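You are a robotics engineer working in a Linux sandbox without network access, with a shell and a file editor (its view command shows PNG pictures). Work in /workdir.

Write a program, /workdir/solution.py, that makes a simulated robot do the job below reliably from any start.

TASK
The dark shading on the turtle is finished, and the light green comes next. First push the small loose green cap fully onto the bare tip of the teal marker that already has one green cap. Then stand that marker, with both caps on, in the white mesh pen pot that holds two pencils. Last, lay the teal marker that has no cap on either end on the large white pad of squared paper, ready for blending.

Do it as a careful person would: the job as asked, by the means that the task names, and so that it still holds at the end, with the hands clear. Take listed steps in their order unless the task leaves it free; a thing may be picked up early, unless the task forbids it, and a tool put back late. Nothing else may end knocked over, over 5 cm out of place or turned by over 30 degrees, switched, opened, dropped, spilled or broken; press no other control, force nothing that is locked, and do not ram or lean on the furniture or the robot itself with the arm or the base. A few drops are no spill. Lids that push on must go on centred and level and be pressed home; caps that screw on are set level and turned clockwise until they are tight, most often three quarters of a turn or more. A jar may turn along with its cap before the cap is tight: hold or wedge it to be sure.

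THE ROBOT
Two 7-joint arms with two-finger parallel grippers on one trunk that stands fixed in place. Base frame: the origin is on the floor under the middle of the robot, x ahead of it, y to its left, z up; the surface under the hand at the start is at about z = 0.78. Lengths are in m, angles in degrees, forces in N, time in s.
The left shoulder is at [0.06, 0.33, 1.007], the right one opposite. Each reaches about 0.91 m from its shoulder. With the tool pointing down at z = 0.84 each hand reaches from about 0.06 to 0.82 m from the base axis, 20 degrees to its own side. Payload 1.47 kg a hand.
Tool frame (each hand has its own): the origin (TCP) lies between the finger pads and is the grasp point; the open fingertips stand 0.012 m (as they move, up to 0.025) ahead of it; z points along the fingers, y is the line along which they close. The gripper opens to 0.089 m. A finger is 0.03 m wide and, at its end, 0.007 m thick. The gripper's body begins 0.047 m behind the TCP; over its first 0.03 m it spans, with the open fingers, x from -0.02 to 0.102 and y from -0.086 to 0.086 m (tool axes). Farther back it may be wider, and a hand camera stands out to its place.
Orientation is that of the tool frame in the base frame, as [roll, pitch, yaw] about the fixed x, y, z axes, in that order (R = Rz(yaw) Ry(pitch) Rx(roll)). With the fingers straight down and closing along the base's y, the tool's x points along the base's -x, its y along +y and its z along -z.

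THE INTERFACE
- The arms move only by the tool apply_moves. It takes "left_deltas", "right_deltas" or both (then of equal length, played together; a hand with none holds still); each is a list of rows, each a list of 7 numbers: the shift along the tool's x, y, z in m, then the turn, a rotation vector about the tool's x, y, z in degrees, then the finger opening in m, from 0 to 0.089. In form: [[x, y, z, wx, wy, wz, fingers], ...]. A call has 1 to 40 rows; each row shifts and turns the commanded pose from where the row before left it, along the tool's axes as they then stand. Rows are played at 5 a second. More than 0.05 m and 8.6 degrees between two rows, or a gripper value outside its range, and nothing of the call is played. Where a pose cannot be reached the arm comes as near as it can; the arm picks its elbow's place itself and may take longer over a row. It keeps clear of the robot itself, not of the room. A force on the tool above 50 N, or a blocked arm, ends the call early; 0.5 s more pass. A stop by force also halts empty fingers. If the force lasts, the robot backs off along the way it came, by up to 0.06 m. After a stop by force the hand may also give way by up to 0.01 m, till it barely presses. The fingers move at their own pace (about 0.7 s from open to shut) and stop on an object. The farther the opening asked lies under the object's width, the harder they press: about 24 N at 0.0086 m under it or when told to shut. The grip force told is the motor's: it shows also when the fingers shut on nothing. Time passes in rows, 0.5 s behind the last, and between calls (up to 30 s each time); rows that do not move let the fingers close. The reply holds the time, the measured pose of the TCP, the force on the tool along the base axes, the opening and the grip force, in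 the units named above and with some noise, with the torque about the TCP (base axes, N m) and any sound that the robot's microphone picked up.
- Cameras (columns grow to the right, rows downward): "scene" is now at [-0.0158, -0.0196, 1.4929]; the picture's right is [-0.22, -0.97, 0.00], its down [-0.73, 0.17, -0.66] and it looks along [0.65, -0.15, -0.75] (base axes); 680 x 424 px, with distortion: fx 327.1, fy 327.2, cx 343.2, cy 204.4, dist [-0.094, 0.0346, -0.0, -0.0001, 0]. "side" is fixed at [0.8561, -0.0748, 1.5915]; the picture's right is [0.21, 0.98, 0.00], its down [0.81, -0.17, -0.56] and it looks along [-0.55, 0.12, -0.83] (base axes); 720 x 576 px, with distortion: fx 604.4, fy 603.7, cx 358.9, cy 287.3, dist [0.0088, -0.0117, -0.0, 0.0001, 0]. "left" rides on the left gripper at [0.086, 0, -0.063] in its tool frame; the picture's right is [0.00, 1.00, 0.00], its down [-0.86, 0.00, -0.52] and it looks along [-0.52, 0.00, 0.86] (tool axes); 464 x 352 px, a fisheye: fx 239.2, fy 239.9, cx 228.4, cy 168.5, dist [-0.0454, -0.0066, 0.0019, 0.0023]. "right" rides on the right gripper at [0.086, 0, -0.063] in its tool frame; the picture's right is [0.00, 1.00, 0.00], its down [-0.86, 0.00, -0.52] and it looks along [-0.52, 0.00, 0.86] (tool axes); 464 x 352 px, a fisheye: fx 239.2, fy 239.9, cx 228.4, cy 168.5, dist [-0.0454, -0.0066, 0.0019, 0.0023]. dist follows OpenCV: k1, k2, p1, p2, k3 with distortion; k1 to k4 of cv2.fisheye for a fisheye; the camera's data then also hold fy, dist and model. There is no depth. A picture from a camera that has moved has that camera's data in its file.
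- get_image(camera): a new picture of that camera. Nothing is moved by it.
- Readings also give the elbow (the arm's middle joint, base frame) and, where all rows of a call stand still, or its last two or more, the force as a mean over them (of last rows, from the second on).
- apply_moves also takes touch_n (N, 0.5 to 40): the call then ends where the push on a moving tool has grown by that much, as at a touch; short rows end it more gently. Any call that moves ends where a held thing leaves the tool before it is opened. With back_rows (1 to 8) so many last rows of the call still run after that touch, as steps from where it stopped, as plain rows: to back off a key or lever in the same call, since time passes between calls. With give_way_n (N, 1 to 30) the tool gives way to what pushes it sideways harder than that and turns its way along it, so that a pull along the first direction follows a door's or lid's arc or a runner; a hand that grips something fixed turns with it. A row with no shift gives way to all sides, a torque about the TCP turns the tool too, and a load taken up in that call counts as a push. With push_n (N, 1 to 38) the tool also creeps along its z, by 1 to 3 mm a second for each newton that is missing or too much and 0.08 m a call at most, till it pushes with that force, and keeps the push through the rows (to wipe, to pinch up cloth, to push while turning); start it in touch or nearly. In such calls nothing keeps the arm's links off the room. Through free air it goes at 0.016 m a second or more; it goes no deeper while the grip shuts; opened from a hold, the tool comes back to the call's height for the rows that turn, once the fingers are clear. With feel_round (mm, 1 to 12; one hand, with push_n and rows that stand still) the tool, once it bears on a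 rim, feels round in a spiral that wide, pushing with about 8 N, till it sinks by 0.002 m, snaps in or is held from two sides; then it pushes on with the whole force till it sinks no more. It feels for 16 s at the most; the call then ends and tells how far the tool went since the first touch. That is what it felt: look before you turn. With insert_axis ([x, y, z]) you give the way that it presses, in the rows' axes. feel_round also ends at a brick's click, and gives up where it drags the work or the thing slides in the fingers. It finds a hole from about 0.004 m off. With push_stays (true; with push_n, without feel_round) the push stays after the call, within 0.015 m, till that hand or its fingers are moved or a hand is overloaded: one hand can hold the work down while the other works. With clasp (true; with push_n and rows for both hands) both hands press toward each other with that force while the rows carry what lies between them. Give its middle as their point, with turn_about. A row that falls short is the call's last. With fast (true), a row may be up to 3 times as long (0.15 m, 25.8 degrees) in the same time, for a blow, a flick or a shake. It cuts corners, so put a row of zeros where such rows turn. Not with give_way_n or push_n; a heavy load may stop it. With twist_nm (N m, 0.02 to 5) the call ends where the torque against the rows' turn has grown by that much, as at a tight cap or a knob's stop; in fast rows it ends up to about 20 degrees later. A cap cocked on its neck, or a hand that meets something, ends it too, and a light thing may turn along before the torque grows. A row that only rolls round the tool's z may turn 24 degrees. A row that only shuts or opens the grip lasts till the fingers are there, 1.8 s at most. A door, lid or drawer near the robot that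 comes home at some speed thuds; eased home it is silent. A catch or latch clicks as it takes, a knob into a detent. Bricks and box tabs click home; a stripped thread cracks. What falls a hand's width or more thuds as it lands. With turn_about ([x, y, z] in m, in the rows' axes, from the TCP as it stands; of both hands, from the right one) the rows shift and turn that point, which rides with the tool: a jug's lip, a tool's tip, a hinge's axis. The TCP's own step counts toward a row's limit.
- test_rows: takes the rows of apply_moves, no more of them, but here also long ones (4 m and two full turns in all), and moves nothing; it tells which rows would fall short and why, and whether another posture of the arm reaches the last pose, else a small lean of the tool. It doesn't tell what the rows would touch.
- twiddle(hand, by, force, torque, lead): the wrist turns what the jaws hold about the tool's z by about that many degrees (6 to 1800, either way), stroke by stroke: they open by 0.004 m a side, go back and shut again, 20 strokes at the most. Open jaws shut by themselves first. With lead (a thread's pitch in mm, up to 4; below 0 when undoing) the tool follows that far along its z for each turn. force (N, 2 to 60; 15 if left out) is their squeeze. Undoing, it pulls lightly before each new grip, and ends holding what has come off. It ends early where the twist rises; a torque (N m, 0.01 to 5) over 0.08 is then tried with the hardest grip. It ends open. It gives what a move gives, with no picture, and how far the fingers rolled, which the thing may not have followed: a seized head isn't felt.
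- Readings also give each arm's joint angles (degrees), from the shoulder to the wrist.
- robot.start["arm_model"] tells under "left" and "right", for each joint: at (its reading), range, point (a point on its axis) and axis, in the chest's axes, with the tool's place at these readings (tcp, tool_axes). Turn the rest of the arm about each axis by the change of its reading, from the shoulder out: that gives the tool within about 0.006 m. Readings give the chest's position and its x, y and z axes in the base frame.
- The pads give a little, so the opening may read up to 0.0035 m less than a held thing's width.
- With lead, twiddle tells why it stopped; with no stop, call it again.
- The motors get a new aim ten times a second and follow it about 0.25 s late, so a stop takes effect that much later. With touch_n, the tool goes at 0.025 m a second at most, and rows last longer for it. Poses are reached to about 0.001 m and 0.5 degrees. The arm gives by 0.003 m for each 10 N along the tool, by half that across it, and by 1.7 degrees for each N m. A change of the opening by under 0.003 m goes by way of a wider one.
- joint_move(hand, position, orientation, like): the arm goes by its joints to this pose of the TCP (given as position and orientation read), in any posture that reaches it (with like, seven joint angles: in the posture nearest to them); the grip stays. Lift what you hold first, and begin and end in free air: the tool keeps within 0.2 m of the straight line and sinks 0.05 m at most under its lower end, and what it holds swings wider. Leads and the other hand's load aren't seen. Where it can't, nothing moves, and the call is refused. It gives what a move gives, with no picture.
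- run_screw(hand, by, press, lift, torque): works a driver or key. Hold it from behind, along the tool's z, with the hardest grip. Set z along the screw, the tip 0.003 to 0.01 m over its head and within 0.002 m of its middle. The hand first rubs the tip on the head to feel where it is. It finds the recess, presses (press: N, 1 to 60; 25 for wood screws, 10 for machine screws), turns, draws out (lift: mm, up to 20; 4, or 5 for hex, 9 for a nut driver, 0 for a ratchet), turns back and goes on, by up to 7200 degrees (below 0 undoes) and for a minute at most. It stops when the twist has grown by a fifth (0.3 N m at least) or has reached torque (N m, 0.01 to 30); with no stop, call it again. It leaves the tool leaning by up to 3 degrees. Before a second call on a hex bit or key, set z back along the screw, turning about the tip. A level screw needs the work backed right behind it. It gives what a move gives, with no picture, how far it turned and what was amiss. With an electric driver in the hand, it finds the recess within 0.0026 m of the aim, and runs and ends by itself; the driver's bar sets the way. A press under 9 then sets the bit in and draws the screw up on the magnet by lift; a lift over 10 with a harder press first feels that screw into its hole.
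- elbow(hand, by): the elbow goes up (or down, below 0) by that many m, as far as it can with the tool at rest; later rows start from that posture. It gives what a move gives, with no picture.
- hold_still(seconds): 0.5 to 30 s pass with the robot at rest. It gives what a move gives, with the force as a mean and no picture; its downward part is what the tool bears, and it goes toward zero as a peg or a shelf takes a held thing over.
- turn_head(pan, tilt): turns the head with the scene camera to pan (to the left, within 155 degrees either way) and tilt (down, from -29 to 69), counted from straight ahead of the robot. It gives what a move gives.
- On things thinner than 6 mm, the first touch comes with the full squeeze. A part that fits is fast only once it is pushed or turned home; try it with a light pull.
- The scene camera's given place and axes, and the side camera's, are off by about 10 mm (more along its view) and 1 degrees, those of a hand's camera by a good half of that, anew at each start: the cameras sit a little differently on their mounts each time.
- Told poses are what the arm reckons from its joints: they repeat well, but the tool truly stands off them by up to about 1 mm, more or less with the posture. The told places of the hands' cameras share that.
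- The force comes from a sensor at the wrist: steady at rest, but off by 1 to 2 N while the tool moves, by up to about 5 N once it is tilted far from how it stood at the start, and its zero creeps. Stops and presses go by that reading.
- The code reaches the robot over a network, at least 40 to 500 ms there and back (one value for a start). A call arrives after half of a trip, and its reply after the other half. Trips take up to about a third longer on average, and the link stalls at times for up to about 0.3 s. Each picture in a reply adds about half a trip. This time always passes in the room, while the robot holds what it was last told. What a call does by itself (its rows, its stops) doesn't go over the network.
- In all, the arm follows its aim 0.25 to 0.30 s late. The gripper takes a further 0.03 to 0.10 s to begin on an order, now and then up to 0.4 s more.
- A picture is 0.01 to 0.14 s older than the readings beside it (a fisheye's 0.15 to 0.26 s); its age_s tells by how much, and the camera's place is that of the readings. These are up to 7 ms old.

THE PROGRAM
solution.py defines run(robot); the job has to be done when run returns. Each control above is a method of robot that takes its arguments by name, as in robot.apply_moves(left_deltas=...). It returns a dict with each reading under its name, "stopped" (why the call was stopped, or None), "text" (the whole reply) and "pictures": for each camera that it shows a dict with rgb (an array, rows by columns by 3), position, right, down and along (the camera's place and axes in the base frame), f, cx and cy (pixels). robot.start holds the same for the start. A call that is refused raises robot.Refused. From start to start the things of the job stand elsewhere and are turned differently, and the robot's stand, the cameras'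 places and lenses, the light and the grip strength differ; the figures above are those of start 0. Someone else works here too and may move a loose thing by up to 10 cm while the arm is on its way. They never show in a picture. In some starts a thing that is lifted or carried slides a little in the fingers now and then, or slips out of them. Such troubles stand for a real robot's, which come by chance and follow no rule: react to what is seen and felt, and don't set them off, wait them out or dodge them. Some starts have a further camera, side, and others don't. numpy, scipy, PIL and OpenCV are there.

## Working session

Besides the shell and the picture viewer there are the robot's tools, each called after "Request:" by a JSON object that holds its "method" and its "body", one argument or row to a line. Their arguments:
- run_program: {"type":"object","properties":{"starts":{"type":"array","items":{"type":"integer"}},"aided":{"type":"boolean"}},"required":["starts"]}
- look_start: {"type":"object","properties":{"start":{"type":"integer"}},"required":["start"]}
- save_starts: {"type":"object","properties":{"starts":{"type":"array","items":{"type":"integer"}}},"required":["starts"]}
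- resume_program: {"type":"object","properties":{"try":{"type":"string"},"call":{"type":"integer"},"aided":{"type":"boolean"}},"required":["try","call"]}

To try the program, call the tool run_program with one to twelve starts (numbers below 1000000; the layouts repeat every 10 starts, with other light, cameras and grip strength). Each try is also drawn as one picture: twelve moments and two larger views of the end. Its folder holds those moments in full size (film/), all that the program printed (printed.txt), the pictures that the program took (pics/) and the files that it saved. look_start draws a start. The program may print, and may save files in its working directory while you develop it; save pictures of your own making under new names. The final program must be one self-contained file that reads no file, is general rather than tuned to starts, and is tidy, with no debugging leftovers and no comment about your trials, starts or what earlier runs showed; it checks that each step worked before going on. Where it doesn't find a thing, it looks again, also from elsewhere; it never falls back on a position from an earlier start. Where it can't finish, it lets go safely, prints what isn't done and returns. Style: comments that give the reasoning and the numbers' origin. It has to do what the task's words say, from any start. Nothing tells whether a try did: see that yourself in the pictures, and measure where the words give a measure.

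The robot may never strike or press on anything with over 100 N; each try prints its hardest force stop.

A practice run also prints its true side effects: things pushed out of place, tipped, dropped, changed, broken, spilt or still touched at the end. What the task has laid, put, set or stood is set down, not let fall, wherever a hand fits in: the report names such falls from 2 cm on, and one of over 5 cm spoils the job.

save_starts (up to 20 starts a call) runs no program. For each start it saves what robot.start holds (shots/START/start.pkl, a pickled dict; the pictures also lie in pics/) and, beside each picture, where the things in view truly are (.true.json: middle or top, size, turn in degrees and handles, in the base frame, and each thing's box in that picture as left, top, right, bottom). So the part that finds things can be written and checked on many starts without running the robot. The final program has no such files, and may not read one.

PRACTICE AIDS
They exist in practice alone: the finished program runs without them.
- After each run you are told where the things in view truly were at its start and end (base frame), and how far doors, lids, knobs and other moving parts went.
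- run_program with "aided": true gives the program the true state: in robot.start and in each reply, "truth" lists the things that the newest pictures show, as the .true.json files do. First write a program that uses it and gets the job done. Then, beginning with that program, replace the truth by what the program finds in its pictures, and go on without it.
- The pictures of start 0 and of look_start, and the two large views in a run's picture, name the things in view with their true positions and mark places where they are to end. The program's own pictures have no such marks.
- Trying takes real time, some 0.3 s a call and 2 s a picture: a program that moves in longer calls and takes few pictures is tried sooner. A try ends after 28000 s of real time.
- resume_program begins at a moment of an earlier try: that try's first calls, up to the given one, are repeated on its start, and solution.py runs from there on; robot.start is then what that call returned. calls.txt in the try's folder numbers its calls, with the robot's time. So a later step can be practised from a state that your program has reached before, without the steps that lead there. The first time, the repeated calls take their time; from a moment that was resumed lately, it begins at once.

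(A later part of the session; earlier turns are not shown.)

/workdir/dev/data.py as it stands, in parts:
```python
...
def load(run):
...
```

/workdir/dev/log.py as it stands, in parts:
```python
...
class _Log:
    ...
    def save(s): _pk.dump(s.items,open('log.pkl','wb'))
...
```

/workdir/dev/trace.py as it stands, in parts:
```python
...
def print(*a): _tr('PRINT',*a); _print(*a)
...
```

Request:
{"method": "run_program", "body": {
  "starts": [200,201,202,203,204,205,206,207,208,209],
  "aided": false
}}

```text
start 200: the program ran to its end; ended at 205 s after 90 calls; force stops 0; side effects: none; picture: runs/024_start200/film.png
truly, at the start (base frame, m): dark green marker middle [0.622, 0.178, 0.786], turned -126.0 degrees; pen pot top [0.315, -0.197, 0.784], turned -129.0 degrees; light green marker middle [0.36, 0.115, 0.786], turned 0.0 degrees; grid paper pad middle [0.543, -0.082, 0.782], turned 90.0 degrees; pencil middle [0.3, -0.207, 0.857], turned -129.0 degrees; pencil middle [0.308, -0.213, 0.857], turned -129.0 degrees; dark green fine tip cap middle [0.559, 0.222, 0.787], turned 54.0 degrees; pen pot middle [0.315, -0.197, 0.829], turned -129.0 degrees; dark green brush tip cap middle [0.42, -0.08, 0.797], turned -90.0 degrees; thanks stamp middle [0.645, 0.335, 0.789], turned -82.0 degrees; turtle card strip middle [0.549, -0.115, 0.784], its own corners [[0.638, -0.178, 0.784], [0.512, -0.012, 0.784], [0.459, -0.051, 0.784], [0.585, -0.218, 0.784]], 100% lying open; stamp scrubber middle [0.525, 0.44, 0.786], turned -88.0 degrees; white card panel middle [0.548, -0.295, 0.78], its own corners [[0.48, -0.25, 0.78], [0.483, -0.345, 0.78], [0.616, -0.34, 0.78], [0.613, -0.245, 0.78]], 100% lying open; turtle stamp middle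 [0.744, 0.071, 0.789], turned -40.0 degrees; flower stamp middle [0.65, 0.425, 0.789], turned -100.0 degrees; black ink pad lid middle [0.765, 0.305, 0.794], turned -86.0 degrees
truly, at the end (base frame, m): dark green marker middle [0.299, -0.182, 0.878], turned -129.0 degrees; pen pot top [0.315, -0.197, 0.784], turned -129.0 degrees; light green marker middle [0.57, -0.052, 0.79], turned 35.0 degrees; grid paper pad middle [0.543, -0.082, 0.782], turned 90.0 degrees; spray button middle [0.53, 0.575, 0.892], slid to -0.0 (shut 0.0, open 0.006); stamp cleaner spray middle [0.53, 0.575, 0.83], turned -90.0 degrees; dotted embossing plate middle [0.525, -0.575, 0.783], turned -88.0 degrees; gift box lid middle [0.525, 0.74, 0.816], turned -84.0 degrees; stamp scrubber middle [0.525, 0.44, 0.786], turned -88.0 degrees; gift box middle [0.525, 0.74, 0.8], turned -84.0 degrees; green card strip middle [0.54, -0.41, 0.78], its own corners [[0.488, -0.375, 0.78], [0.483, -0.435, 0.78], [0.592, -0.445, 0.78], [0.597, -0.385, 0.78]], 100% lying open; dark green brush tip cap middle [0.299, -0.182, 0.925], turned 141.0 degrees; pencil middle [0.308, -0.213, 0.857], turned -129.0 degrees; pencil middle [0.3, -0.207, 0.857], turned -129.0 degrees; star stamp middle [0.645, 0.505, 0.789], turned -70.0 degrees; pen pot middle [0.315, -0.197, 0.829], turned -129.0 degrees
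truly, parts that move: spray button slides from 0 (shut) to 6 (open) mm: -0 at the start, -0 to -0 on the way, -0 at the end; square punch ram slides from 0 (shut) to 8 (open) mm: -0 at the start, -0 to -0 on the way, -0 at the end; square punch lever turns from 0 (shut) to 20 (open) degrees: -0 at the start, -0 to -0 on the way, -0 at the end; turtle stamp case lid turns from 0 (shut) to 178 (open) degrees: -0 at the start, -0 to -0 on the way, -0 at the end
The job is done.

start 201: the program ran to its end; ended at 239 s after 90 calls; force stops 0; side effects: none; picture: runs/024_start201/film.png
truly, at the start (base frame, m): dark green marker middle [0.672, 0.228, 0.786], turned -126.0 degrees; pen pot top [0.402, -0.113, 0.784], turned -4.0 degrees; light green marker middle [0.41, 0.165, 0.786], turned 0.0 degrees; grid paper pad middle [0.612, -0.093, 0.782], turned -88.0 degrees; pencil middle [0.418, -0.119, 0.857], turned -3.0 degrees; pencil middle [0.419, -0.109, 0.857], turned -4.0 degrees; pen pot middle [0.402, -0.113, 0.829], turned -4.0 degrees; dark green brush tip cap middle [0.47, -0.03, 0.797], turned -90.0 degrees; spray button middle [0.58, 0.625, 0.892], slid to -0.0 (shut 0.0, open 0.006); white card panel middle [0.598, -0.245, 0.78], its own corners [[0.53, -0.2, 0.78], [0.533, -0.295, 0.78], [0.666, -0.29, 0.78], [0.663, -0.195, 0.78]], 100% lying open; turtle card strip middle [0.605, -0.061, 0.784], its own corners [[0.513, -0.001, 0.784], [0.646, -0.162, 0.784], [0.697, -0.12, 0.784], [0.564, 0.041, 0.784]], 100% lying open; stamp cleaner spray middle [0.58, 0.625, 0.83], turned -90.0 degrees; green card strip middle [0.59, -0.36, 0.78], its own corners [[0.538, -0.325, 0.78], [0.533, -0.385, 0.78], [0.642, -0.395, 0.78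], [0.647, -0.335, 0.78]], 100% lying open; gift box lid middle [0.575, 0.79, 0.816], turned -84.0 degrees; stamp scrubber middle [0.575, 0.49, 0.786], turned -88.0 degrees; gift box middle [0.575, 0.79, 0.8], turned -84.0 degrees
truly, at the end (base frame, m): dark green marker middle [0.401, -0.089, 0.878], turned -94.0 degrees; pen pot top [0.402, -0.113, 0.784], turned -4.0 degrees; light green marker middle [0.569, -0.104, 0.79], turned 42.0 degrees; grid paper pad middle [0.612, -0.093, 0.782], turned -88.0 degrees; spray button middle [0.58, 0.625, 0.892], slid to -0.0 (shut 0.0, open 0.006); stamp cleaner spray middle [0.58, 0.625, 0.83], turned -90.0 degrees; dotted embossing plate middle [0.575, -0.525, 0.783], turned -88.0 degrees; stamp scrubber middle [0.575, 0.49, 0.786], turned -88.0 degrees; gift box lid middle [0.575, 0.79, 0.816], turned -84.0 degrees; gift box middle [0.575, 0.79, 0.8], turned -84.0 degrees
truly, parts that move: spray button slides from 0 (shut) to 6 (open) mm: -0 at the start, -0 to -0 on the way, -0 at the end; square punch ram slides from 0 (shut) to 8 (open) mm: -0 at the start, -0 to -0 on the way, -0 at the end; square punch lever turns from 0 (shut) to 20 (open) degrees: -0 at the start, -0 to -0 on the way, -0 at the end; turtle stamp case lid turns from 0 (shut) to 178 (open) degrees: -0 at the start, -0 to -0 on the way, -0 at the end
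The job is done.

start 202: the program ran to its end; ended at 215 s after 89 calls; force stops 0; side effects: none; picture: runs/024_start202/film.png
truly, at the start (base frame, m): dark green marker middle [0.722, 0.228, 0.786], turned -126.0 degrees; pen pot top [0.379, -0.388, 0.784], turned -137.0 degrees; light green marker middle [0.46, 0.165, 0.786], turned 0.0 degrees; grid paper pad middle [0.666, -0.161, 0.782], turned 108.0 degrees; spray button middle [0.63, 0.625, 0.892], slid to -0.0 (shut 0.0, open 0.006); stamp cleaner spray middle [0.63, 0.625, 0.83], turned -90.0 degrees; gift box lid middle [0.625, 0.79, 0.816], turned -84.0 degrees; gift box middle [0.625, 0.79, 0.8], turned -84.0 degrees; pencil middle [0.363, -0.396, 0.857], turned -136.0 degrees; pencil middle [0.37, -0.403, 0.857], turned -137.0 degrees; dark green brush tip cap middle [0.52, -0.03, 0.797], turned -90.0 degrees; stamp scrubber middle [0.625, 0.49, 0.786], turned -88.0 degrees; pen pot middle [0.379, -0.388, 0.829], turned -137.0 degrees; star stamp middle [0.745, 0.555, 0.789], turned -70.0 degrees; flower stamp middle [0.75, 0.475, 0.789], turned -100.0 degrees; white card panel middle [0.648, -0.245, 0.78], its own corners [[0.58, -0.2, 0.78], [0.583, -0.295, 0.78], [0.716, -0.29, 0.78], [0.713, -0.195, 0.78]], 100% lying open
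truly, at the end (base frame, m): dark green marker middle [0.362, -0.37, 0.878], turned 135.0 degrees; light green marker middle [0.68, -0.122, 0.79], turned 54.0 degrees; grid paper pad middle [0.666, -0.161, 0.782], turned 108.0 degrees; dark green brush tip cap middle [0.362, -0.37, 0.925], turned 45.0 degrees; pencil middle [0.37, -0.403, 0.857], turned -137.0 degrees; pencil middle [0.363, -0.396, 0.857], turned -136.0 degrees; pen pot middle [0.379, -0.388, 0.829], turned -137.0 degrees; dark green fine tip cap middle [0.362, -0.37, 0.801], turned -45.0 degrees; spray button middle [0.63, 0.625, 0.892], slid to -0.0 (shut 0.0, open 0.006); stamp cleaner spray middle [0.63, 0.625, 0.83], turned -90.0 degrees; dotted embossing plate middle [0.625, -0.525, 0.783], turned -88.0 degrees; stamp scrubber middle [0.625, 0.49, 0.786], turned -88.0 degrees
truly, parts that move: spray button slides from 0 (shut) to 6 (open) mm: -0 at the start, -0 to -0 on the way, -0 at the end; square punch lever turns from 0 (shut) to 20 (open) degrees: -0 at the start, -0 to -0 on the way, -0 at the end; turtle stamp case lid turns from 0 (shut) to 178 (open) degrees: -0 at the start, -0 to -0 on the way, -0 at the end; square punch ram slides from 0 (shut) to 8 (open) mm: -0 at the start, -0 to -0 on the way, -0 at the end
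The job is done.

start 203: the program ran to its end; ended at 213 s after 96 calls; force stops 0; side effects: none; picture: runs/024_start203/film.png
truly, at the start (base frame, m): dark green marker middle [0.672, 0.278, 0.786], turned -126.0 degrees; pen pot top [0.467, -0.246, 0.784], turned -1.0 degrees; light green marker middle [0.41, 0.215, 0.786], turned 0.0 degrees; grid paper pad middle [0.604, 0.0, 0.782], turned -3.0 degrees; pencil middle [0.484, -0.241, 0.857], turned -2.0 degrees; pencil middle [0.483, -0.252, 0.857], turned -1.0 degrees; pen pot middle [0.467, -0.246, 0.829], turned -1.0 degrees; dark green brush tip cap middle [0.47, 0.02, 0.797], turned -90.0 degrees; white card panel middle [0.598, -0.195, 0.78], its own corners [[0.53, -0.15, 0.78], [0.533, -0.245, 0.78], [0.666, -0.24, 0.78], [0.663, -0.145, 0.78]], 100% lying open; turtle card strip middle [0.571, -0.004, 0.784], its own corners [[0.502, -0.09, 0.784], [0.676, 0.026, 0.784], [0.639, 0.082, 0.784], [0.466, -0.035, 0.784]], 100% lying open; green card strip middle [0.59, -0.31, 0.78], its own corners [[0.538, -0.275, 0.78], [0.533, -0.335, 0.78], [0.642, -0.345, 0.78], [0.647, -0.285, 0.78]], 100% lying open; dark green fine tip cap middle [0.609, 0.322, 0.787], turned 54.0 degrees; square punch ram middle [0.778, -0.2, 0.814], slid to -0.0 (shut 0.0, open 0.008); square punch lever middle [0.804, -0.2, 0.833], turned to -0.0 degrees (shut 0.0, open 20.0); dotted embossing plate middle [0.575, -0.475, 0.783], turned -88.0 degrees; square punch middle [0.805, -0.2, 0.803], turned -90.0 degrees
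truly, at the end (base frame, m): dark green marker middle [0.466, -0.223, 0.878], turned -180.0 degrees; pen pot top [0.467, -0.246, 0.784], turned -1.0 degrees; light green marker middle [0.628, -0.033, 0.79], turned -58.0 degrees; grid paper pad middle [0.604, 0.0, 0.782], turned -3.0 degrees; spray button middle [0.58, 0.675, 0.892], slid to -0.0 (shut 0.0, open 0.006); stamp cleaner spray middle [0.58, 0.675, 0.83], turned -90.0 degrees; stamp scrubber middle [0.575, 0.54, 0.786], turned -88.0 degrees; dotted embossing plate middle [0.575, -0.475, 0.783], turned -88.0 degrees; dark green brush tip cap middle [0.466, -0.223, 0.925], turned 90.0 degrees; pencil middle [0.483, -0.252, 0.857], turned -1.0 degrees; pencil middle [0.484, -0.241, 0.857], turned -2.0 degrees; pen pot middle [0.467, -0.246, 0.829], turned -1.0 degrees; gift box lid middle [0.575, 0.84, 0.816], turned -84.0 degrees
truly, parts that move: square punch ram slides from 0 (shut) to 8 (open) mm: -0 at the start, -0 to -0 on the way, -0 at the end; square punch lever turns from 0 (shut) to 20 (open) degrees: -0 at the start, -0 to -0 on the way, -0 at the end; spray button slides from 0 (shut) to 6 (open) mm: -0 at the start, -0 to -0 on the way, -0 at the end; turtle stamp case lid turns from 0 (shut) to 178 (open) degrees: -0 at the start, -0 to -0 on the way, -0 at the end
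The job is done.

start 204: the program ran to its end; ended at 235 s after 87 calls; force stops 0; side effects: none; picture: runs/024_start204/film.png
truly, at the start (base frame, m): dark green marker middle [0.722, 0.228, 0.786], turned -126.0 degrees; pen pot top [0.378, -0.079, 0.784], turned -62.0 degrees; light green marker middle [0.46, 0.165, 0.786], turned 0.0 degrees; grid paper pad middle [0.65, -0.008, 0.782], turned -92.0 degrees; pencil middle [0.391, -0.091, 0.857], turned -62.0 degrees; pencil middle [0.381, -0.096, 0.857], turned -61.0 degrees; pen pot middle [0.378, -0.079, 0.829], turned -62.0 degrees; dark green fine tip cap middle [0.659, 0.272, 0.787], turned 54.0 degrees; dark green brush tip cap middle [0.52, -0.03, 0.797], turned -90.0 degrees; stamp scrubber middle [0.625, 0.49, 0.786], turned -88.0 degrees; thanks stamp middle [0.745, 0.385, 0.789], turned -82.0 degrees; spray button middle [0.63, 0.625, 0.892], slid to -0.0 (shut 0.0, open 0.006); flower stamp middle [0.75, 0.475, 0.789], turned -100.0 degrees; white card panel middle [0.648, -0.245, 0.78], its own corners [[0.58, -0.2, 0.78], [0.583, -0.295, 0.78], [0.716, -0.29, 0.78], [0.713, -0.195, 0.78]], 100% lying open; stamp cleaner spray middle [0.63, 0.625, 0.83], turned -90.0 degrees; star stamp middle [0.745, 0.555, 0.789], turned -70.0 degrees
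truly, at the end (base frame, m): dark green marker middle [0.359, -0.09, 0.878], turned -61.0 degrees; pen pot top [0.378, -0.079, 0.784], turned -62.0 degrees; light green marker middle [0.602, -0.016, 0.79], turned 33.0 degrees; grid paper pad middle [0.65, -0.008, 0.782], turned -92.0 degrees; spray button middle [0.63, 0.625, 0.892], slid to -0.0 (shut 0.0, open 0.006); stamp cleaner spray middle [0.63, 0.625, 0.83], turned -90.0 degrees; dotted embossing plate middle [0.625, -0.525, 0.783], turned -88.0 degrees; stamp scrubber middle [0.625, 0.49, 0.786], turned -88.0 degrees
truly, parts that move: spray button slides from 0 (shut) to 6 (open) mm: -0 at the start, -0 to -0 on the way, -0 at the end; square punch lever turns from 0 (shut) to 20 (open) degrees: -0 at the start, -0 to -0 on the way, -0 at the end; square punch ram slides from 0 (shut) to 8 (open) mm: -0 at the start, -0 to -0 on the way, -0 at the end; embossing machine crank turns from 0 (shut) to 360 (open) degrees: -0 at the start, -0 to -0 on the way, -0 at the end; turtle stamp case lid turns from 0 (shut) to 178 (open) degrees: -0 at the start, -0 to -0 on the way, -0 at the end
The job is done.

start 205: the program ran to its end; ended at 239 s after 92 calls; force stops 0; side effects: none; picture: runs/024_start205/film.png
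truly, at the start (base frame, m): dark green marker middle [0.622, 0.228, 0.786], turned -126.0 degrees; pen pot top [0.352, -0.26, 0.784], turned 77.0 degrees; light green marker middle [0.36, 0.165, 0.786], turned 0.0 degrees; grid paper pad middle [0.55, -0.101, 0.782], turned 180.0 degrees; pencil middle [0.361, -0.245, 0.857], turned 77.0 degrees; pencil middle [0.351, -0.243, 0.857], turned 76.0 degrees; pen pot middle [0.352, -0.26, 0.829], turned 77.0 degrees; dark green brush tip cap middle [0.42, -0.03, 0.797], turned -90.0 degrees; dark green fine tip cap middle [0.559, 0.272, 0.787], turned 54.0 degrees; white card panel middle [0.548, -0.245, 0.78], its own corners [[0.48, -0.2, 0.78], [0.483, -0.295, 0.78], [0.616, -0.29, 0.78], [0.613, -0.195, 0.78]], 100% lying open; green card strip middle [0.54, -0.36, 0.78], its own corners [[0.488, -0.325, 0.78], [0.483, -0.385, 0.78], [0.592, -0.395, 0.78], [0.597, -0.335, 0.78]], 100% lying open; turtle card strip middle [0.583, -0.095, 0.784], its own corners [[0.647, -0.006, 0.784], [0.479, -0.131, 0.784], [0.519, -0.184, 0.784], [0.686, -0.059, 0.784]], 100% lying open; turtle stamp middle [0.744, 0.121, 0.789], turned -40.0 degrees; thanks stamp middle [0.645, 0.385, 0.789], turned -82.0 degrees; square punch ram middle [0.728, -0.25, 0.814], slid to -0.0 (shut 0.0, open 0.008); stamp scrubber middle [0.525, 0.49, 0.786], turned -88.0 degrees
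truly, at the end (base frame, m): dark green marker middle [0.373, -0.265, 0.878], turned -102.0 degrees; pen pot top [0.352, -0.26, 0.784], turned 77.0 degrees; light green marker middle [0.54, -0.058, 0.79], turned -54.0 degrees; grid paper pad middle [0.55, -0.101, 0.782], turned 180.0 degrees; spray button middle [0.53, 0.625, 0.892], slid to -0.0 (shut 0.0, open 0.006); stamp cleaner spray middle [0.53, 0.625, 0.83], turned -90.0 degrees; dark green brush tip cap middle [0.373, -0.265, 0.925], turned 168.0 degrees; dotted embossing plate middle [0.525, -0.525, 0.783], turned -88.0 degrees; stamp scrubber middle [0.525, 0.49, 0.786], turned -88.0 degrees; gift box lid middle [0.525, 0.79, 0.816], turned -84.0 degrees; pencil middle [0.361, -0.245, 0.857], turned 77.0 degrees; pencil middle [0.351, -0.243, 0.857], turned 76.0 degrees; pen pot middle [0.352, -0.26, 0.829], turned 77.0 degrees; gift box middle [0.525, 0.79, 0.8], turned -84.0 degrees; dark green fine tip cap middle [0.373, -0.265, 0.801], turned 78.0 degrees; green card strip middle [0.54, -0.36, 0.78], its own corners [[0.488, -0.325, 0.78], [0.483, -0.385, 0.78], [0.592, -0.395, 0.78], [0.597, -0.335, 0.78]], 100% lying open
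truly, parts that move: square punch ram slides from 0 (shut) to 8 (open) mm: -0 at the start, -0 to -0 on the way, -0 at the end; spray button slides from 0 (shut) to 6 (open) mm: -0 at the start, -0 to -0 on the way, -0 at the end; square punch lever turns from 0 (shut) to 20 (open) degrees: -0 at the start, -0 to -0 on the way, -0 at the end; turtle stamp case lid turns from 0 (shut) to 178 (open) degrees: -0 at the start, -0 to -0 on the way, -0 at the end
The job is done.

start 206: the program ran to its end; ended at 234 s after 92 calls; force stops 0; side effects: none; picture: runs/024_start206/film.png
truly, at the start (base frame, m): dark green marker middle [0.672, 0.228, 0.786], turned -126.0 degrees; pen pot top [0.438, -0.35, 0.784], turned 109.0 degrees; light green marker middle [0.41, 0.165, 0.786], turned 0.0 degrees; grid paper pad middle [0.647, -0.05, 0.782], turned -2.0 degrees; spray button middle [0.58, 0.625, 0.892], slid to -0.0 (shut 0.0, open 0.006); pencil middle [0.437, -0.333, 0.857], turned 110.0 degrees; pencil middle [0.427, -0.336, 0.857], turned 109.0 degrees; stamp cleaner spray middle [0.58, 0.625, 0.83], turned -90.0 degrees; gift box lid middle [0.575, 0.79, 0.816], turned -84.0 degrees; pen pot middle [0.438, -0.35, 0.829], turned 109.0 degrees; gift box middle [0.575, 0.79, 0.8], turned -84.0 degrees; dark green brush tip cap middle [0.47, -0.03, 0.797], turned -90.0 degrees; stamp scrubber middle [0.575, 0.49, 0.786], turned -88.0 degrees; white card panel middle [0.598, -0.245, 0.78], its own corners [[0.53, -0.2, 0.78], [0.533, -0.295, 0.78], [0.666, -0.29, 0.78], [0.663, -0.195, 0.78]], 100% lying open; green card strip middle [0.59, -0.36, 0.78], its own corners [[0.538, -0.325, 0.78], [0.533, -0.385, 0.78], [0.642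, -0.395, 0.78], [0.647, -0.335, 0.78]], 100% lying open; star stamp middle [0.695, 0.555, 0.789], turned -70.0 degrees
truly, at the end (base frame, m): dark green marker middle [0.415, -0.357, 0.878], turned -162.0 degrees; pen pot top [0.438, -0.35, 0.784], turned 109.0 degrees; light green marker middle [0.675, -0.079, 0.79], turned -57.0 degrees; grid paper pad middle [0.647, -0.05, 0.782], turned -2.0 degrees; dark green brush tip cap middle [0.415, -0.357, 0.925], turned -162.0 degrees; spray button middle [0.58, 0.625, 0.892], slid to -0.0 (shut 0.0, open 0.006); pencil middle [0.427, -0.336, 0.857], turned 109.0 degrees; pencil middle [0.437, -0.333, 0.857], turned 110.0 degrees; pen pot middle [0.438, -0.35, 0.829], turned 109.0 degrees; dark green fine tip cap middle [0.415, -0.357, 0.801], turned 18.0 degrees; stamp cleaner spray middle [0.58, 0.625, 0.83], turned -90.0 degrees; dotted embossing plate middle [0.575, -0.525, 0.783], turned -88.0 degrees; stamp scrubber middle [0.575, 0.49, 0.786], turned -88.0 degrees; gift box lid middle [0.575, 0.79, 0.816], turned -84.0 degrees; gift box middle [0.575, 0.79, 0.8], turned -84.0 degrees
truly, parts that move: spray button slides from 0 (shut) to 6 (open) mm: -0 at the start, -0 to -0 on the way, -0 at the end; square punch ram slides from 0 (shut) to 8 (open) mm: -0 at the start, -0 to -0 on the way, -0 at the end; square punch lever turns from 0 (shut) to 20 (open) degrees: -0 at the start, -0 to -0 on the way, -0 at the end; turtle stamp case lid turns from 0 (shut) to 178 (open) degrees: -0 at the start, -0 to -0 on the way, -0 at the end
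The job is done.

start 207: the program ran to its end; ended at 200 s after 91 calls; force stops 0; side effects: none; picture: runs/024_start207/film.png
truly, at the start (base frame, m): dark green marker middle [0.622, 0.178, 0.786], turned -126.0 degrees; pen pot top [0.367, -0.356, 0.784], turned -31.0 degrees; light green marker middle [0.36, 0.115, 0.786], turned 0.0 degrees; grid paper pad middle [0.553, -0.065, 0.782], turned 76.0 degrees; pencil middle [0.384, -0.36, 0.857], turned -31.0 degrees; pencil middle [0.378, -0.369, 0.857], turned -31.0 degrees; dark green fine tip cap middle [0.559, 0.222, 0.787], turned 54.0 degrees; pen pot middle [0.367, -0.356, 0.829], turned -31.0 degrees; dark green brush tip cap middle [0.42, -0.08, 0.797], turned -90.0 degrees; white card panel middle [0.548, -0.295, 0.78], its own corners [[0.48, -0.25, 0.78], [0.483, -0.345, 0.78], [0.616, -0.34, 0.78], [0.613, -0.245, 0.78]], 100% lying open; thanks stamp middle [0.645, 0.335, 0.789], turned -82.0 degrees; green card strip middle [0.54, -0.41, 0.78], its own corners [[0.488, -0.375, 0.78], [0.483, -0.435, 0.78], [0.592, -0.445, 0.78], [0.597, -0.385, 0.78]], 100% lying open; turtle card strip middle [0.551, -0.098, 0.784], its own corners [[0.622, -0.181, 0.784], [0.54, 0.011, 0.784], [0.479, -0.015, 0.784], [0.562, -0.207, 0.784]], 100% lying open; stamp scrubber middle [0.525, 0.44, 0.786], turned -88.0 degrees; turtle stamp middle [0.744, 0.071, 0.789], turned -40.0 degrees; flower stamp middle [0.65, 0.425, 0.789], turned -100.0 degrees
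truly, at the end (base frame, m): dark green marker middle [0.379, -0.334, 0.878], turned -120.0 degrees; pen pot top [0.367, -0.356, 0.784], turned -31.0 degrees; light green marker middle [0.585, -0.039, 0.79], turned 21.0 degrees; grid paper pad middle [0.553, -0.065, 0.782], turned 76.0 degrees; spray button middle [0.53, 0.575, 0.892], slid to -0.0 (shut 0.0, open 0.006); dark green brush tip cap middle [0.379, -0.334, 0.925], turned -120.0 degrees; pencil middle [0.378, -0.369, 0.857], turned -31.0 degrees; pencil middle [0.384, -0.36, 0.857], turned -31.0 degrees; stamp cleaner spray middle [0.53, 0.575, 0.83], turned -90.0 degrees; pen pot middle [0.367, -0.356, 0.829], turned -31.0 degrees; dotted embossing plate middle [0.525, -0.575, 0.783], turned -88.0 degrees; dark green fine tip cap middle [0.379, -0.334, 0.801], turned 60.0 degrees; gift box lid middle [0.525, 0.74, 0.816], turned -84.0 degrees; stamp scrubber middle [0.525, 0.44, 0.786], turned -88.0 degrees; gift box middle [0.525, 0.74, 0.8], turned -84.0 degrees; green card strip middle [0.54, -0.41, 0.78], its own corners [[0.488, -0.375, 0.78], [0.483, -0.435, 0.78], [0.592, -0.445, 0.78], [0.597, -0.385, 0.78]], 100% lying open
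truly, parts that move: spray button slides from 0 (shut) to 6 (open) mm: -0 at the start, -0 to -0 on the way, -0 at the end; square punch ram slides from 0 (shut) to 8 (open) mm: -0 at the start, -0 to -0 on the way, -0 at the end; square punch lever turns from 0 (shut) to 20 (open) degrees: -0 at the start, -0 to -0 on the way, -0 at the end; turtle stamp case lid turns from 0 (shut) to 178 (open) degrees: -0 at the start, -0 to -0 on the way, -0 at the end
The job is done.

start 208: the program ran to its end; ended at 276 s after 113 calls; force stops 0; side effects: none; picture: runs/024_start208/film.png
truly, at the start (base frame, m): dark green marker middle [0.722, 0.178, 0.786], turned -126.0 degrees; pen pot top [0.497, -0.145, 0.784], turned 6.0 degrees; light green marker middle [0.46, 0.115, 0.786], turned 0.0 degrees; grid paper pad middle [0.696, -0.008, 0.782], turned -92.0 degrees; pencil middle [0.513, -0.138, 0.857], turned 6.0 degrees; pencil middle [0.514, -0.149, 0.857], turned 6.0 degrees; pen pot middle [0.497, -0.145, 0.829], turned 6.0 degrees; dark green brush tip cap middle [0.52, -0.08, 0.797], turned -90.0 degrees; spray button middle [0.63, 0.575, 0.892], slid to -0.0 (shut 0.0, open 0.006); stamp cleaner spray middle [0.63, 0.575, 0.83], turned -90.0 degrees; gift box lid middle [0.625, 0.74, 0.816], turned -84.0 degrees; white card panel middle [0.648, -0.295, 0.78], its own corners [[0.58, -0.25, 0.78], [0.583, -0.345, 0.78], [0.716, -0.34, 0.78], [0.713, -0.245, 0.78]], 100% lying open; gift box middle [0.625, 0.74, 0.8], turned -84.0 degrees; stamp scrubber middle [0.625, 0.44, 0.786], turned -88.0 degrees; turtle card strip middle [0.692, 0.025, 0.784], its own corners [[0.605, 0.092, 0.784], [0.724, -0.08, 0.784], [0.779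, -0.042, 0.784], [0.66, 0.13, 0.784]], 100% lying open; green card strip middle [0.64, -0.41, 0.78], its own corners [[0.588, -0.375, 0.78], [0.583, -0.435, 0.78], [0.692, -0.445, 0.78], [0.697, -0.385, 0.78]], 100% lying open
truly, at the end (base frame, m): dark green marker middle [0.499, -0.171, 0.878], turned -173.0 degrees; pen pot top [0.497, -0.145, 0.784], turned 6.0 degrees; light green marker middle [0.649, -0.014, 0.79], turned 34.0 degrees; grid paper pad middle [0.696, -0.008, 0.782], turned -92.0 degrees; spray button middle [0.63, 0.575, 0.892], slid to -0.0 (shut 0.0, open 0.006); stamp cleaner spray middle [0.63, 0.575, 0.83], turned -90.0 degrees; dotted embossing plate middle [0.625, -0.575, 0.783], turned -88.0 degrees; gift box lid middle [0.625, 0.74, 0.816], turned -84.0 degrees; stamp scrubber middle [0.625, 0.44, 0.786], turned -88.0 degrees; gift box middle [0.625, 0.74, 0.8], turned -84.0 degrees
truly, parts that move: spray button slides from 0 (shut) to 6 (open) mm: -0 at the start, -0 to -0 on the way, -0 at the end; square punch lever turns from 0 (shut) to 20 (open) degrees: -0 at the start, -0 to -0 on the way, -0 at the end; stamp press lid turns from 0 (shut) to 178 (open) degrees: -0 at the start, -0 to -0 on the way, -0 at the end; turtle stamp case lid turns from 0 (shut) to 178 (open) degrees: -0 at the start, -0 to -0 on the way, -0 at the end; square punch ram slides from 0 (shut) to 8 (open) mm: -0 at the start, -0 to -0 on the way, -0 at the end
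The job is done.

start 209: the program ran to its end; ended at 232 s after 98 calls; force stops 0; side effects: none; picture: runs/024_start209/film.png
truly, at the start (base frame, m): dark green marker middle [0.622, 0.178, 0.786], turned -126.0 degrees; pen pot top [0.291, -0.125, 0.784], turned -154.0 degrees; light green marker middle [0.36, 0.115, 0.786], turned 0.0 degrees; grid paper pad middle [0.546, -0.04, 0.782], turned 6.0 degrees; pencil middle [0.278, -0.137, 0.857], turned -155.0 degrees; pencil middle [0.274, -0.127, 0.857], turned -154.0 degrees; pen pot middle [0.291, -0.125, 0.829], turned -154.0 degrees; dark green brush tip cap middle [0.42, -0.08, 0.797], turned -90.0 degrees; dark green fine tip cap middle [0.559, 0.222, 0.787], turned 54.0 degrees; white card panel middle [0.548, -0.295, 0.78], its own corners [[0.48, -0.25, 0.78], [0.483, -0.345, 0.78], [0.616, -0.34, 0.78], [0.613, -0.245, 0.78]], 100% lying open; turtle card strip middle [0.514, -0.049, 0.784], its own corners [[0.46, -0.145, 0.784], [0.613, -0.002, 0.784], [0.568, 0.046, 0.784], [0.415, -0.097, 0.784]], 100% lying open; thanks stamp middle [0.645, 0.335, 0.789], turned -82.0 degrees; green card strip middle [0.54, -0.41, 0.78], its own corners [[0.488, -0.375, 0.78], [0.483, -0.435, 0.78], [0.592, -0.445, 0.78], [0.597, -0.385, 0.78]], 100% lying open; stamp scrubber middle [0.525, 0.44, 0.786], turned -88.0 degrees; turtle stamp middle [0.744, 0.071, 0.789], turned -40.0 degrees; square punch lever middle [0.754, -0.3, 0.833], turned to -0.0 degrees (shut 0.0, open 20.0)
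truly, at the end (base frame, m): dark green marker middle [0.283, -0.105, 0.878], turned -69.0 degrees; pen pot top [0.291, -0.125, 0.784], turned -154.0 degrees; light green marker middle [0.581, -0.068, 0.79], turned -49.0 degrees; grid paper pad middle [0.546, -0.04, 0.782], turned 6.0 degrees; spray button middle [0.53, 0.575, 0.892], slid to -0.0 (shut 0.0, open 0.006); stamp cleaner spray middle [0.53, 0.575, 0.83], turned -90.0 degrees; dotted embossing plate middle [0.525, -0.575, 0.783], turned -88.0 degrees; gift box lid middle [0.525, 0.74, 0.816], turned -84.0 degrees; stamp scrubber middle [0.525, 0.44, 0.786], turned -88.0 degrees; gift box middle [0.525, 0.74, 0.8], turned -84.0 degrees; green card strip middle [0.54, -0.41, 0.78], its own corners [[0.488, -0.375, 0.78], [0.483, -0.435, 0.78], [0.592, -0.445, 0.78], [0.597, -0.385, 0.78]], 100% lying open; star stamp middle [0.645, 0.505, 0.789], turned -70.0 degrees; small white card middle [0.66, -0.565, 0.78], its own corners [[0.625, -0.503, 0.78], [0.619, -0.623, 0.78], [0.695, -0.627, 0.78], [0.701, -0.507, 0.78]], 100% lying open
truly, parts that move: square punch lever turns from 0 (shut) to 20 (open) degrees: -0 at the start, -0 to -0 on the way, -0 at the end; spray button slides from 0 (shut) to 6 (open) mm: -0 at the start, -0 to -0 on the way, -0 at the end; square punch ram slides from 0 (shut) to 8 (open) mm: -0 at the start, -0 to -0 on the way, -0 at the end; embossing machine crank turns from 0 (shut) to 360 (open) degrees: -0 at the start, -0 to -0 on the way, -0 at the end; turtle stamp case lid turns from 0 (shut) to 178 (open) degrees: -0 at the start, -0 to -0 on the way, -0 at the end
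While capping the marker: the fingers missed the loose cap.
The job is done.
```

View /workdir/runs/024_start209/film.png

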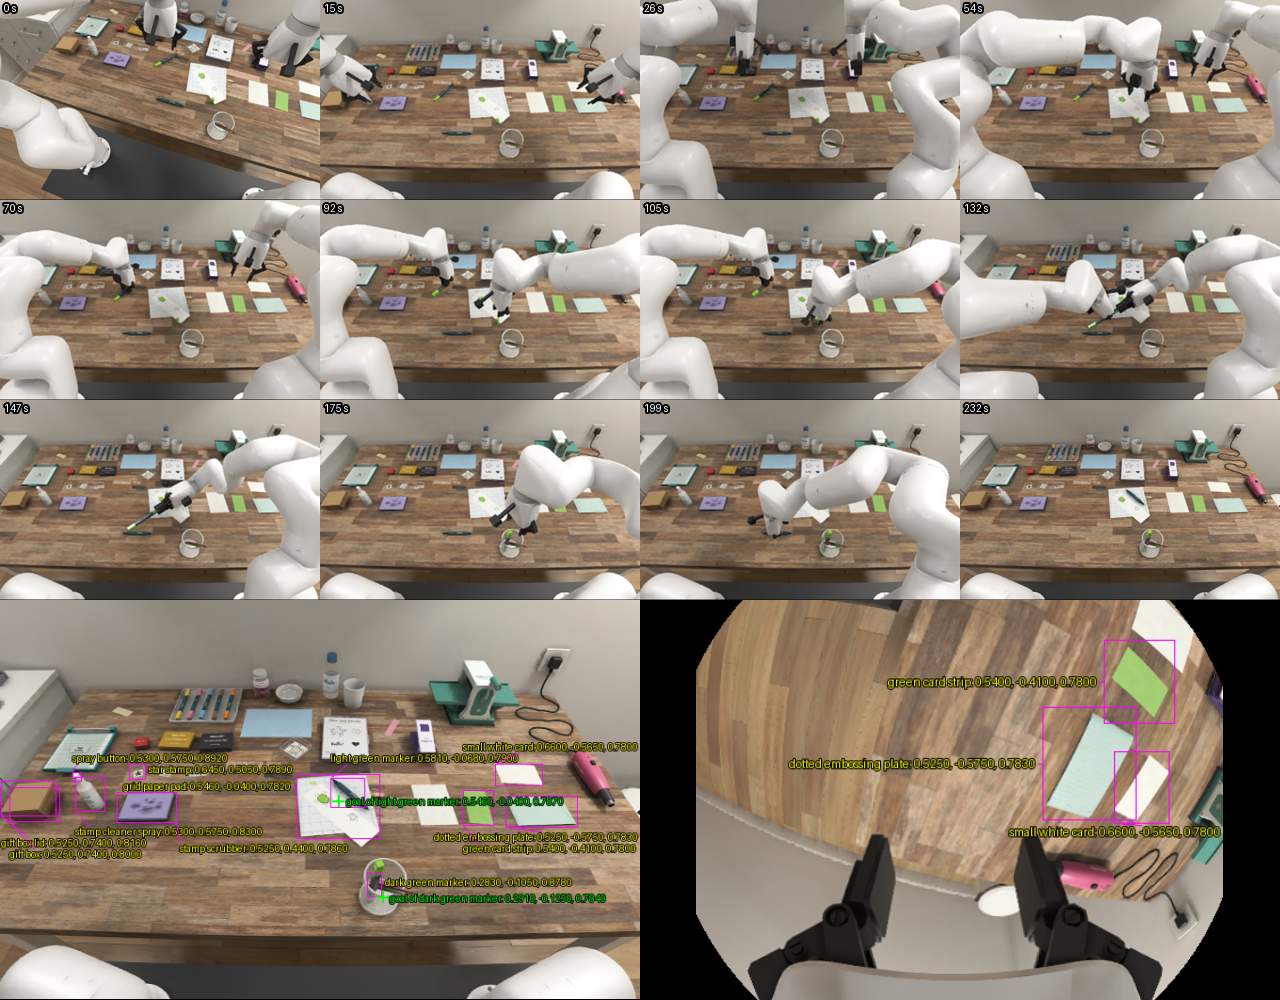

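```bash
cd /workdir && ls runs/024_start209 runs/024_start209/pics | head -80; cat runs/024_start209/printed.txt; sed -n 1,70p runs/024_start209/calls.txt | cut -c1-200
```

```text
runs/024_start209:
calls.txt
film
film.png
pics
printed.txt
solution.py

runs/024_start209/pics:
000_left.json
000_left.png
000_right.json
000_right.png
000_scene.json
000_scene.png
000_side.json
000_side.png
005_scene.json
005_scene.png
008_left.json
008_left.png
009_right.json
009_right.png
012_left.json
012_left.png
013_right.json
013_right.png
015_left.json
015_left.png
016_right.json
016_right.png
019_left.json
019_left.png
020_right.json
020_right.png
023_left.json
023_left.png
026_left.json
026_left.png
028_left.json
028_left.png
031_left.json
031_left.png
033_left.json
033_left.png
036_left.json
036_left.png
040_left.json
040_left.png
045_right.json
045_right.png
049_right.json
049_right.png
055_right.json
055_right.png
058_right.json
058_right.png
062_right.json
062_right.png
071_left.json
071_left.png
072_right.json
072_right.png
074_left.json
074_left.png
075_right.json
075_right.png
083_left.json
083_left.png
084_right.json
084_right.png
089_right.json
089_right.png
090_right.json
090_right.png
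100_right.json
100_right.png
102_right.json
102_right.png
105_right.json
While capping the marker: the fingers missed the loose cap.
The job is done.
1 1.4 s turn_head
2 5.6 s apply_moves
3 9.7 s apply_moves
4 10.0 s get_image
5 15.5 s apply_moves
6 15.8 s get_image
7 16.2 s get_image
8 21.0 s apply_moves
9 21.3 s get_image
10 21.7 s get_image
11 25.5 s apply_moves
12 25.8 s get_image
13 26.2 s get_image
14 30.0 s apply_moves
15 30.2 s get_image
16 30.7 s get_image
17 41.5 s apply_moves
18 41.7 s get_image
19 46.9 s apply_moves
20 47.1 s get_image
21 50.5 s apply_moves
22 50.8 s get_image
23 54.1 s apply_moves
24 54.4 s get_image
25 58.5 s apply_moves
26 58.7 s get_image
27 62.8 s apply_moves
28 63.0 s get_image
29 65.1 s apply_moves
30 69.9 s apply_moves
31 70.2 s get_image
32 72.2 s apply_moves
33 74.2 s apply_moves
34 78.9 s apply_moves
35 79.2 s get_image
36 81.8 s apply_moves
37 86.6 s apply_moves
38 86.8 s get_image
39 88.7 s apply_moves
40 90.3 s apply_moves
41 91.9 s apply_moves
42 94.4 s apply_moves
43 94.7 s get_image
44 97.3 s apply_moves
45 97.6 s get_image
46 100.1 s apply_moves
47 105.0 s apply_moves
48 105.3 s get_image
49 107.1 s apply_moves
50 109.1 s apply_moves
51 114.7 s apply_moves
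52 118.0 s apply_moves
53 119.5 s apply_moves
54 121.3 s apply_moves
55 121.6 s get_image
56 122.0 s get_image
57 124.3 s apply_moves
58 124.6 s get_image
59 125.0 s get_image
60 126.9 s apply_moves
61 132.0 s apply_moves
62 135.9 s apply_moves
63 137.5 s apply_moves
64 139.7 s apply_moves
65 140.0 s get_image
66 140.5 s get_image
67 145.9 s apply_moves
68 147.5 s joint_move
69 153.3 s apply_moves
70 153.6 s get_image
```

```bash
cd /workdir && python - <<'E'
from PIL import Image
import json
n=['045_right','049_right','055_right','058_right','062_right']
ims=[Image.open(f'runs/024_start209/pics/{k}.png') for k in n]
W,H=ims[0].size
o=Image.new('RGB',(W*3,H*2))
for i,im in enumerate(ims): o.paste(im,((i%3)*W,(i//3)*H))
o.save('/tmp/m.png')
for k in n:
    j=json.load(open(f'runs/024_start209/pics/{k}.json')); print(k,{a:j[a] for a in j if a in('position','along','time_s')})
E
sed -n 1,120p runs/024_start208/calls.txt | cut -c1-60 | paste - - - - ; cat runs/024_start208/printed.txt
```

```text
045_right {'position': [0.4016, 0.005, 0.9534], 'along': [0.103, -0.5106, -0.8537]}
049_right {'position': [0.385, -0.0023, 0.8856], 'along': [0.2173, -0.4672, -0.8571]}
055_right {'position': [0.3433, -0.0361, 1.0528], 'along': [0.4504, -0.2578, -0.8548]}
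058_right {'position': [0.3528, -0.0262, 0.954], 'along': [0.4072, -0.3221, -0.8547]}
062_right {'position': [0.3552, -0.0239, 0.8827], 'along': [0.3958, -0.3352, -0.8549]}
1 1.2 s turn_head	2 10.0 s apply_moves	3 14.8 s apply_moves	4 19.2 s apply_moves
5 19.4 s get_image	6 24.3 s apply_moves	7 24.5 s get_image	8 24.8 s get_image
9 29.5 s apply_moves	10 29.8 s get_image	11 30.1 s get_image	12 33.4 s apply_moves
13 33.6 s get_image	14 33.9 s get_image	15 37.6 s apply_moves	16 37.8 s get_image
17 38.1 s get_image	18 46.6 s apply_moves	19 46.8 s get_image	20 55.5 s apply_moves
21 55.7 s get_image	22 60.4 s apply_moves	23 62.0 s joint_move	24 66.4 s apply_moves
25 68.0 s joint_move	26 68.3 s get_image	27 72.8 s apply_moves	28 74.5 s elbow
29 74.7 s get_image	30 76.3 s apply_moves	31 76.5 s get_image	32 78.2 s apply_moves
33 78.4 s get_image	34 82.4 s apply_moves	35 82.6 s get_image	36 85.5 s apply_moves
37 85.8 s get_image	38 88.3 s apply_moves	39 88.5 s get_image	40 91.7 s apply_moves
41 93.2 s elbow	42 93.4 s get_image	43 98.7 s apply_moves	44 99.0 s get_image
45 104.2 s apply_moves	46 107.8 s joint_move	47 110.8 s apply_moves	48 111.0 s get_image
49 118.7 s apply_moves	50 124.8 s apply_moves	51 125.0 s get_image	52 126.9 s apply_moves
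53 131.7 s apply_moves	54 131.9 s get_image	55 133.8 s apply_moves	56 135.8 s apply_moves
57 141.7 s apply_moves	58 141.9 s get_image	59 144.0 s apply_moves	60 148.8 s apply_moves
61 149.0 s get_image	62 151.0 s apply_moves	63 153.0 s apply_moves	64 158.3 s apply_moves
65 162.4 s apply_moves	66 163.8 s apply_moves	67 165.4 s apply_moves	68 165.6 s get_image
69 165.9 s get_image	70 168.1 s apply_moves	71 168.3 s get_image	72 168.6 s get_image
73 170.3 s apply_moves	74 175.6 s apply_moves	75 179.5 s apply_moves	76 181.1 s apply_moves
77 183.2 s apply_moves	78 183.5 s get_image	79 183.8 s get_image	80 189.3 s apply_moves
81 191.0 s joint_move	82 195.3 s apply_moves	83 195.5 s get_image	84 195.9 s get_image
85 197.5 s apply_moves	86 206.3 s apply_moves	87 210.1 s apply_moves	88 211.7 s apply_moves
89 213.9 s apply_moves	90 215.9 s apply_moves	91 216.1 s get_image	92 221.0 s apply_moves
93 221.2 s get_image	94 224.4 s apply_moves	95 224.6 s get_image	96 232.9 s apply_moves
97 233.1 s get_image	98 236.7 s apply_moves	99 241.4 s apply_moves	100 241.6 s get_image
101 243.6 s apply_moves	102 245.6 s apply_moves	103 248.8 s apply_moves	104 249.0 s get_image
105 249.4 s get_image	106 252.1 s apply_moves	107 260.9 s apply_moves	108 262.9 s apply_moves
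109 264.5 s apply_moves	110 266.6 s apply_moves	111 269.3 s apply_moves	112 269.5 s get_image
113 276.2 s apply_moves			
The job is done.
```

View /tmp/m.png

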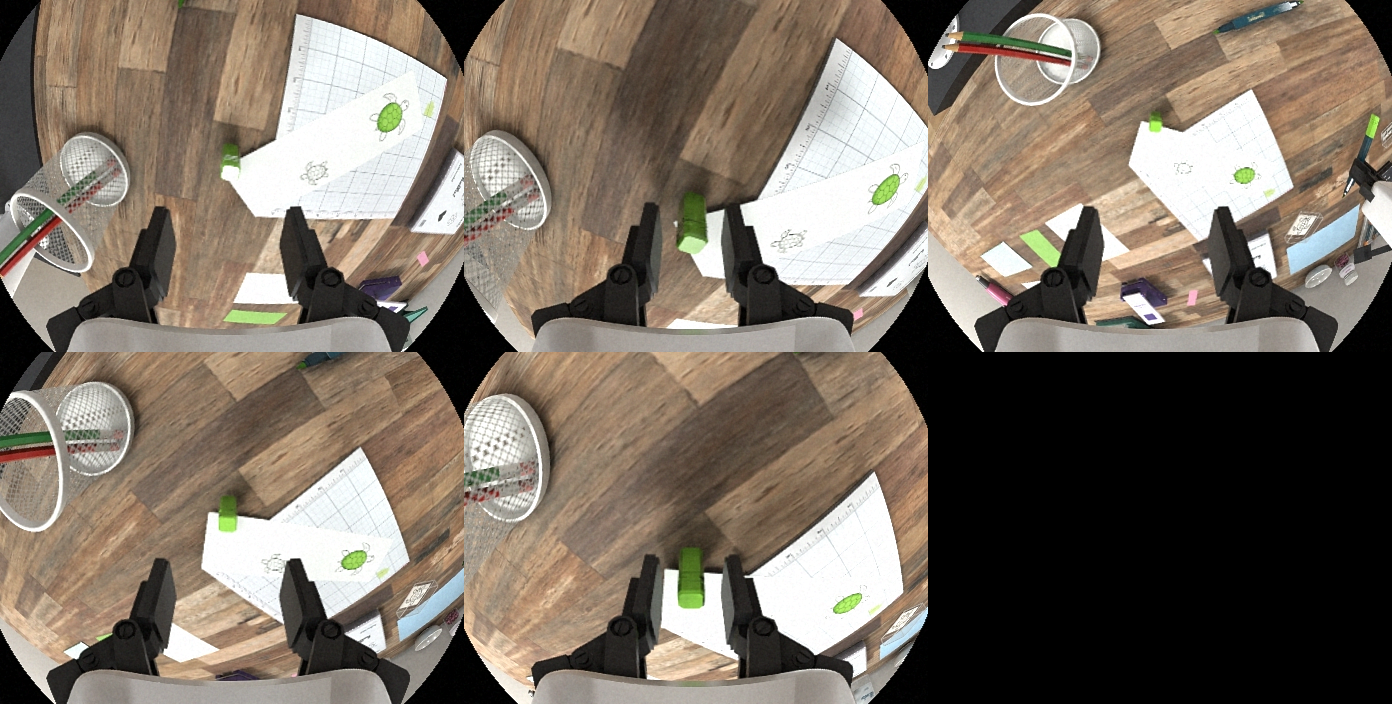

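```bash
cd /workdir && ls runs/024_start208/pics/*.png | xargs -n1 basename | tr '\n' ' '; python - <<'E'
from PIL import Image, ImageDraw
import glob,os
fs=[f for f in sorted(glob.glob('runs/024_start208/pics/*.png')) if 21<int(os.path.basename(f)[:3])<75]
ims=[Image.open(f).convert('RGB').resize((400,304)) for f in fs]
c=4; r=(len(ims)+c-1)//c
o=Image.new('RGB',(400*c,304*r))
for i,(f,im) in enumerate(zip(fs,ims)):
    ImageDraw.Draw(im).text((4,4),os.path.basename(f),fill='yellow'); o.paste(im,((i%c)*400,(i//c)*304))
o.save('/tmp/m.png')
E
```

```text
000_left.png 000_right.png 000_scene.png 000_side.png 007_scene.png 009_left.png 011_right.png 014_left.png 015_right.png 017_left.png 018_right.png 021_left.png 022_right.png 025_right.png 028_left.png 035_scene.png 039_left.png 041_left.png 043_left.png 046_left.png 048_left.png 051_left.png 054_left.png 058_right.png 064_right.png 068_left.png 073_left.png 078_right.png 081_right.png 090_left.png 091_right.png 093_left.png 094_right.png 101_left.png 102_right.png 107_right.png 108_right.png 116_right.png 119_right.png 121_right.png 124_right.png 127_right.png 132_right.png 133_right.png 141_right.png 
```

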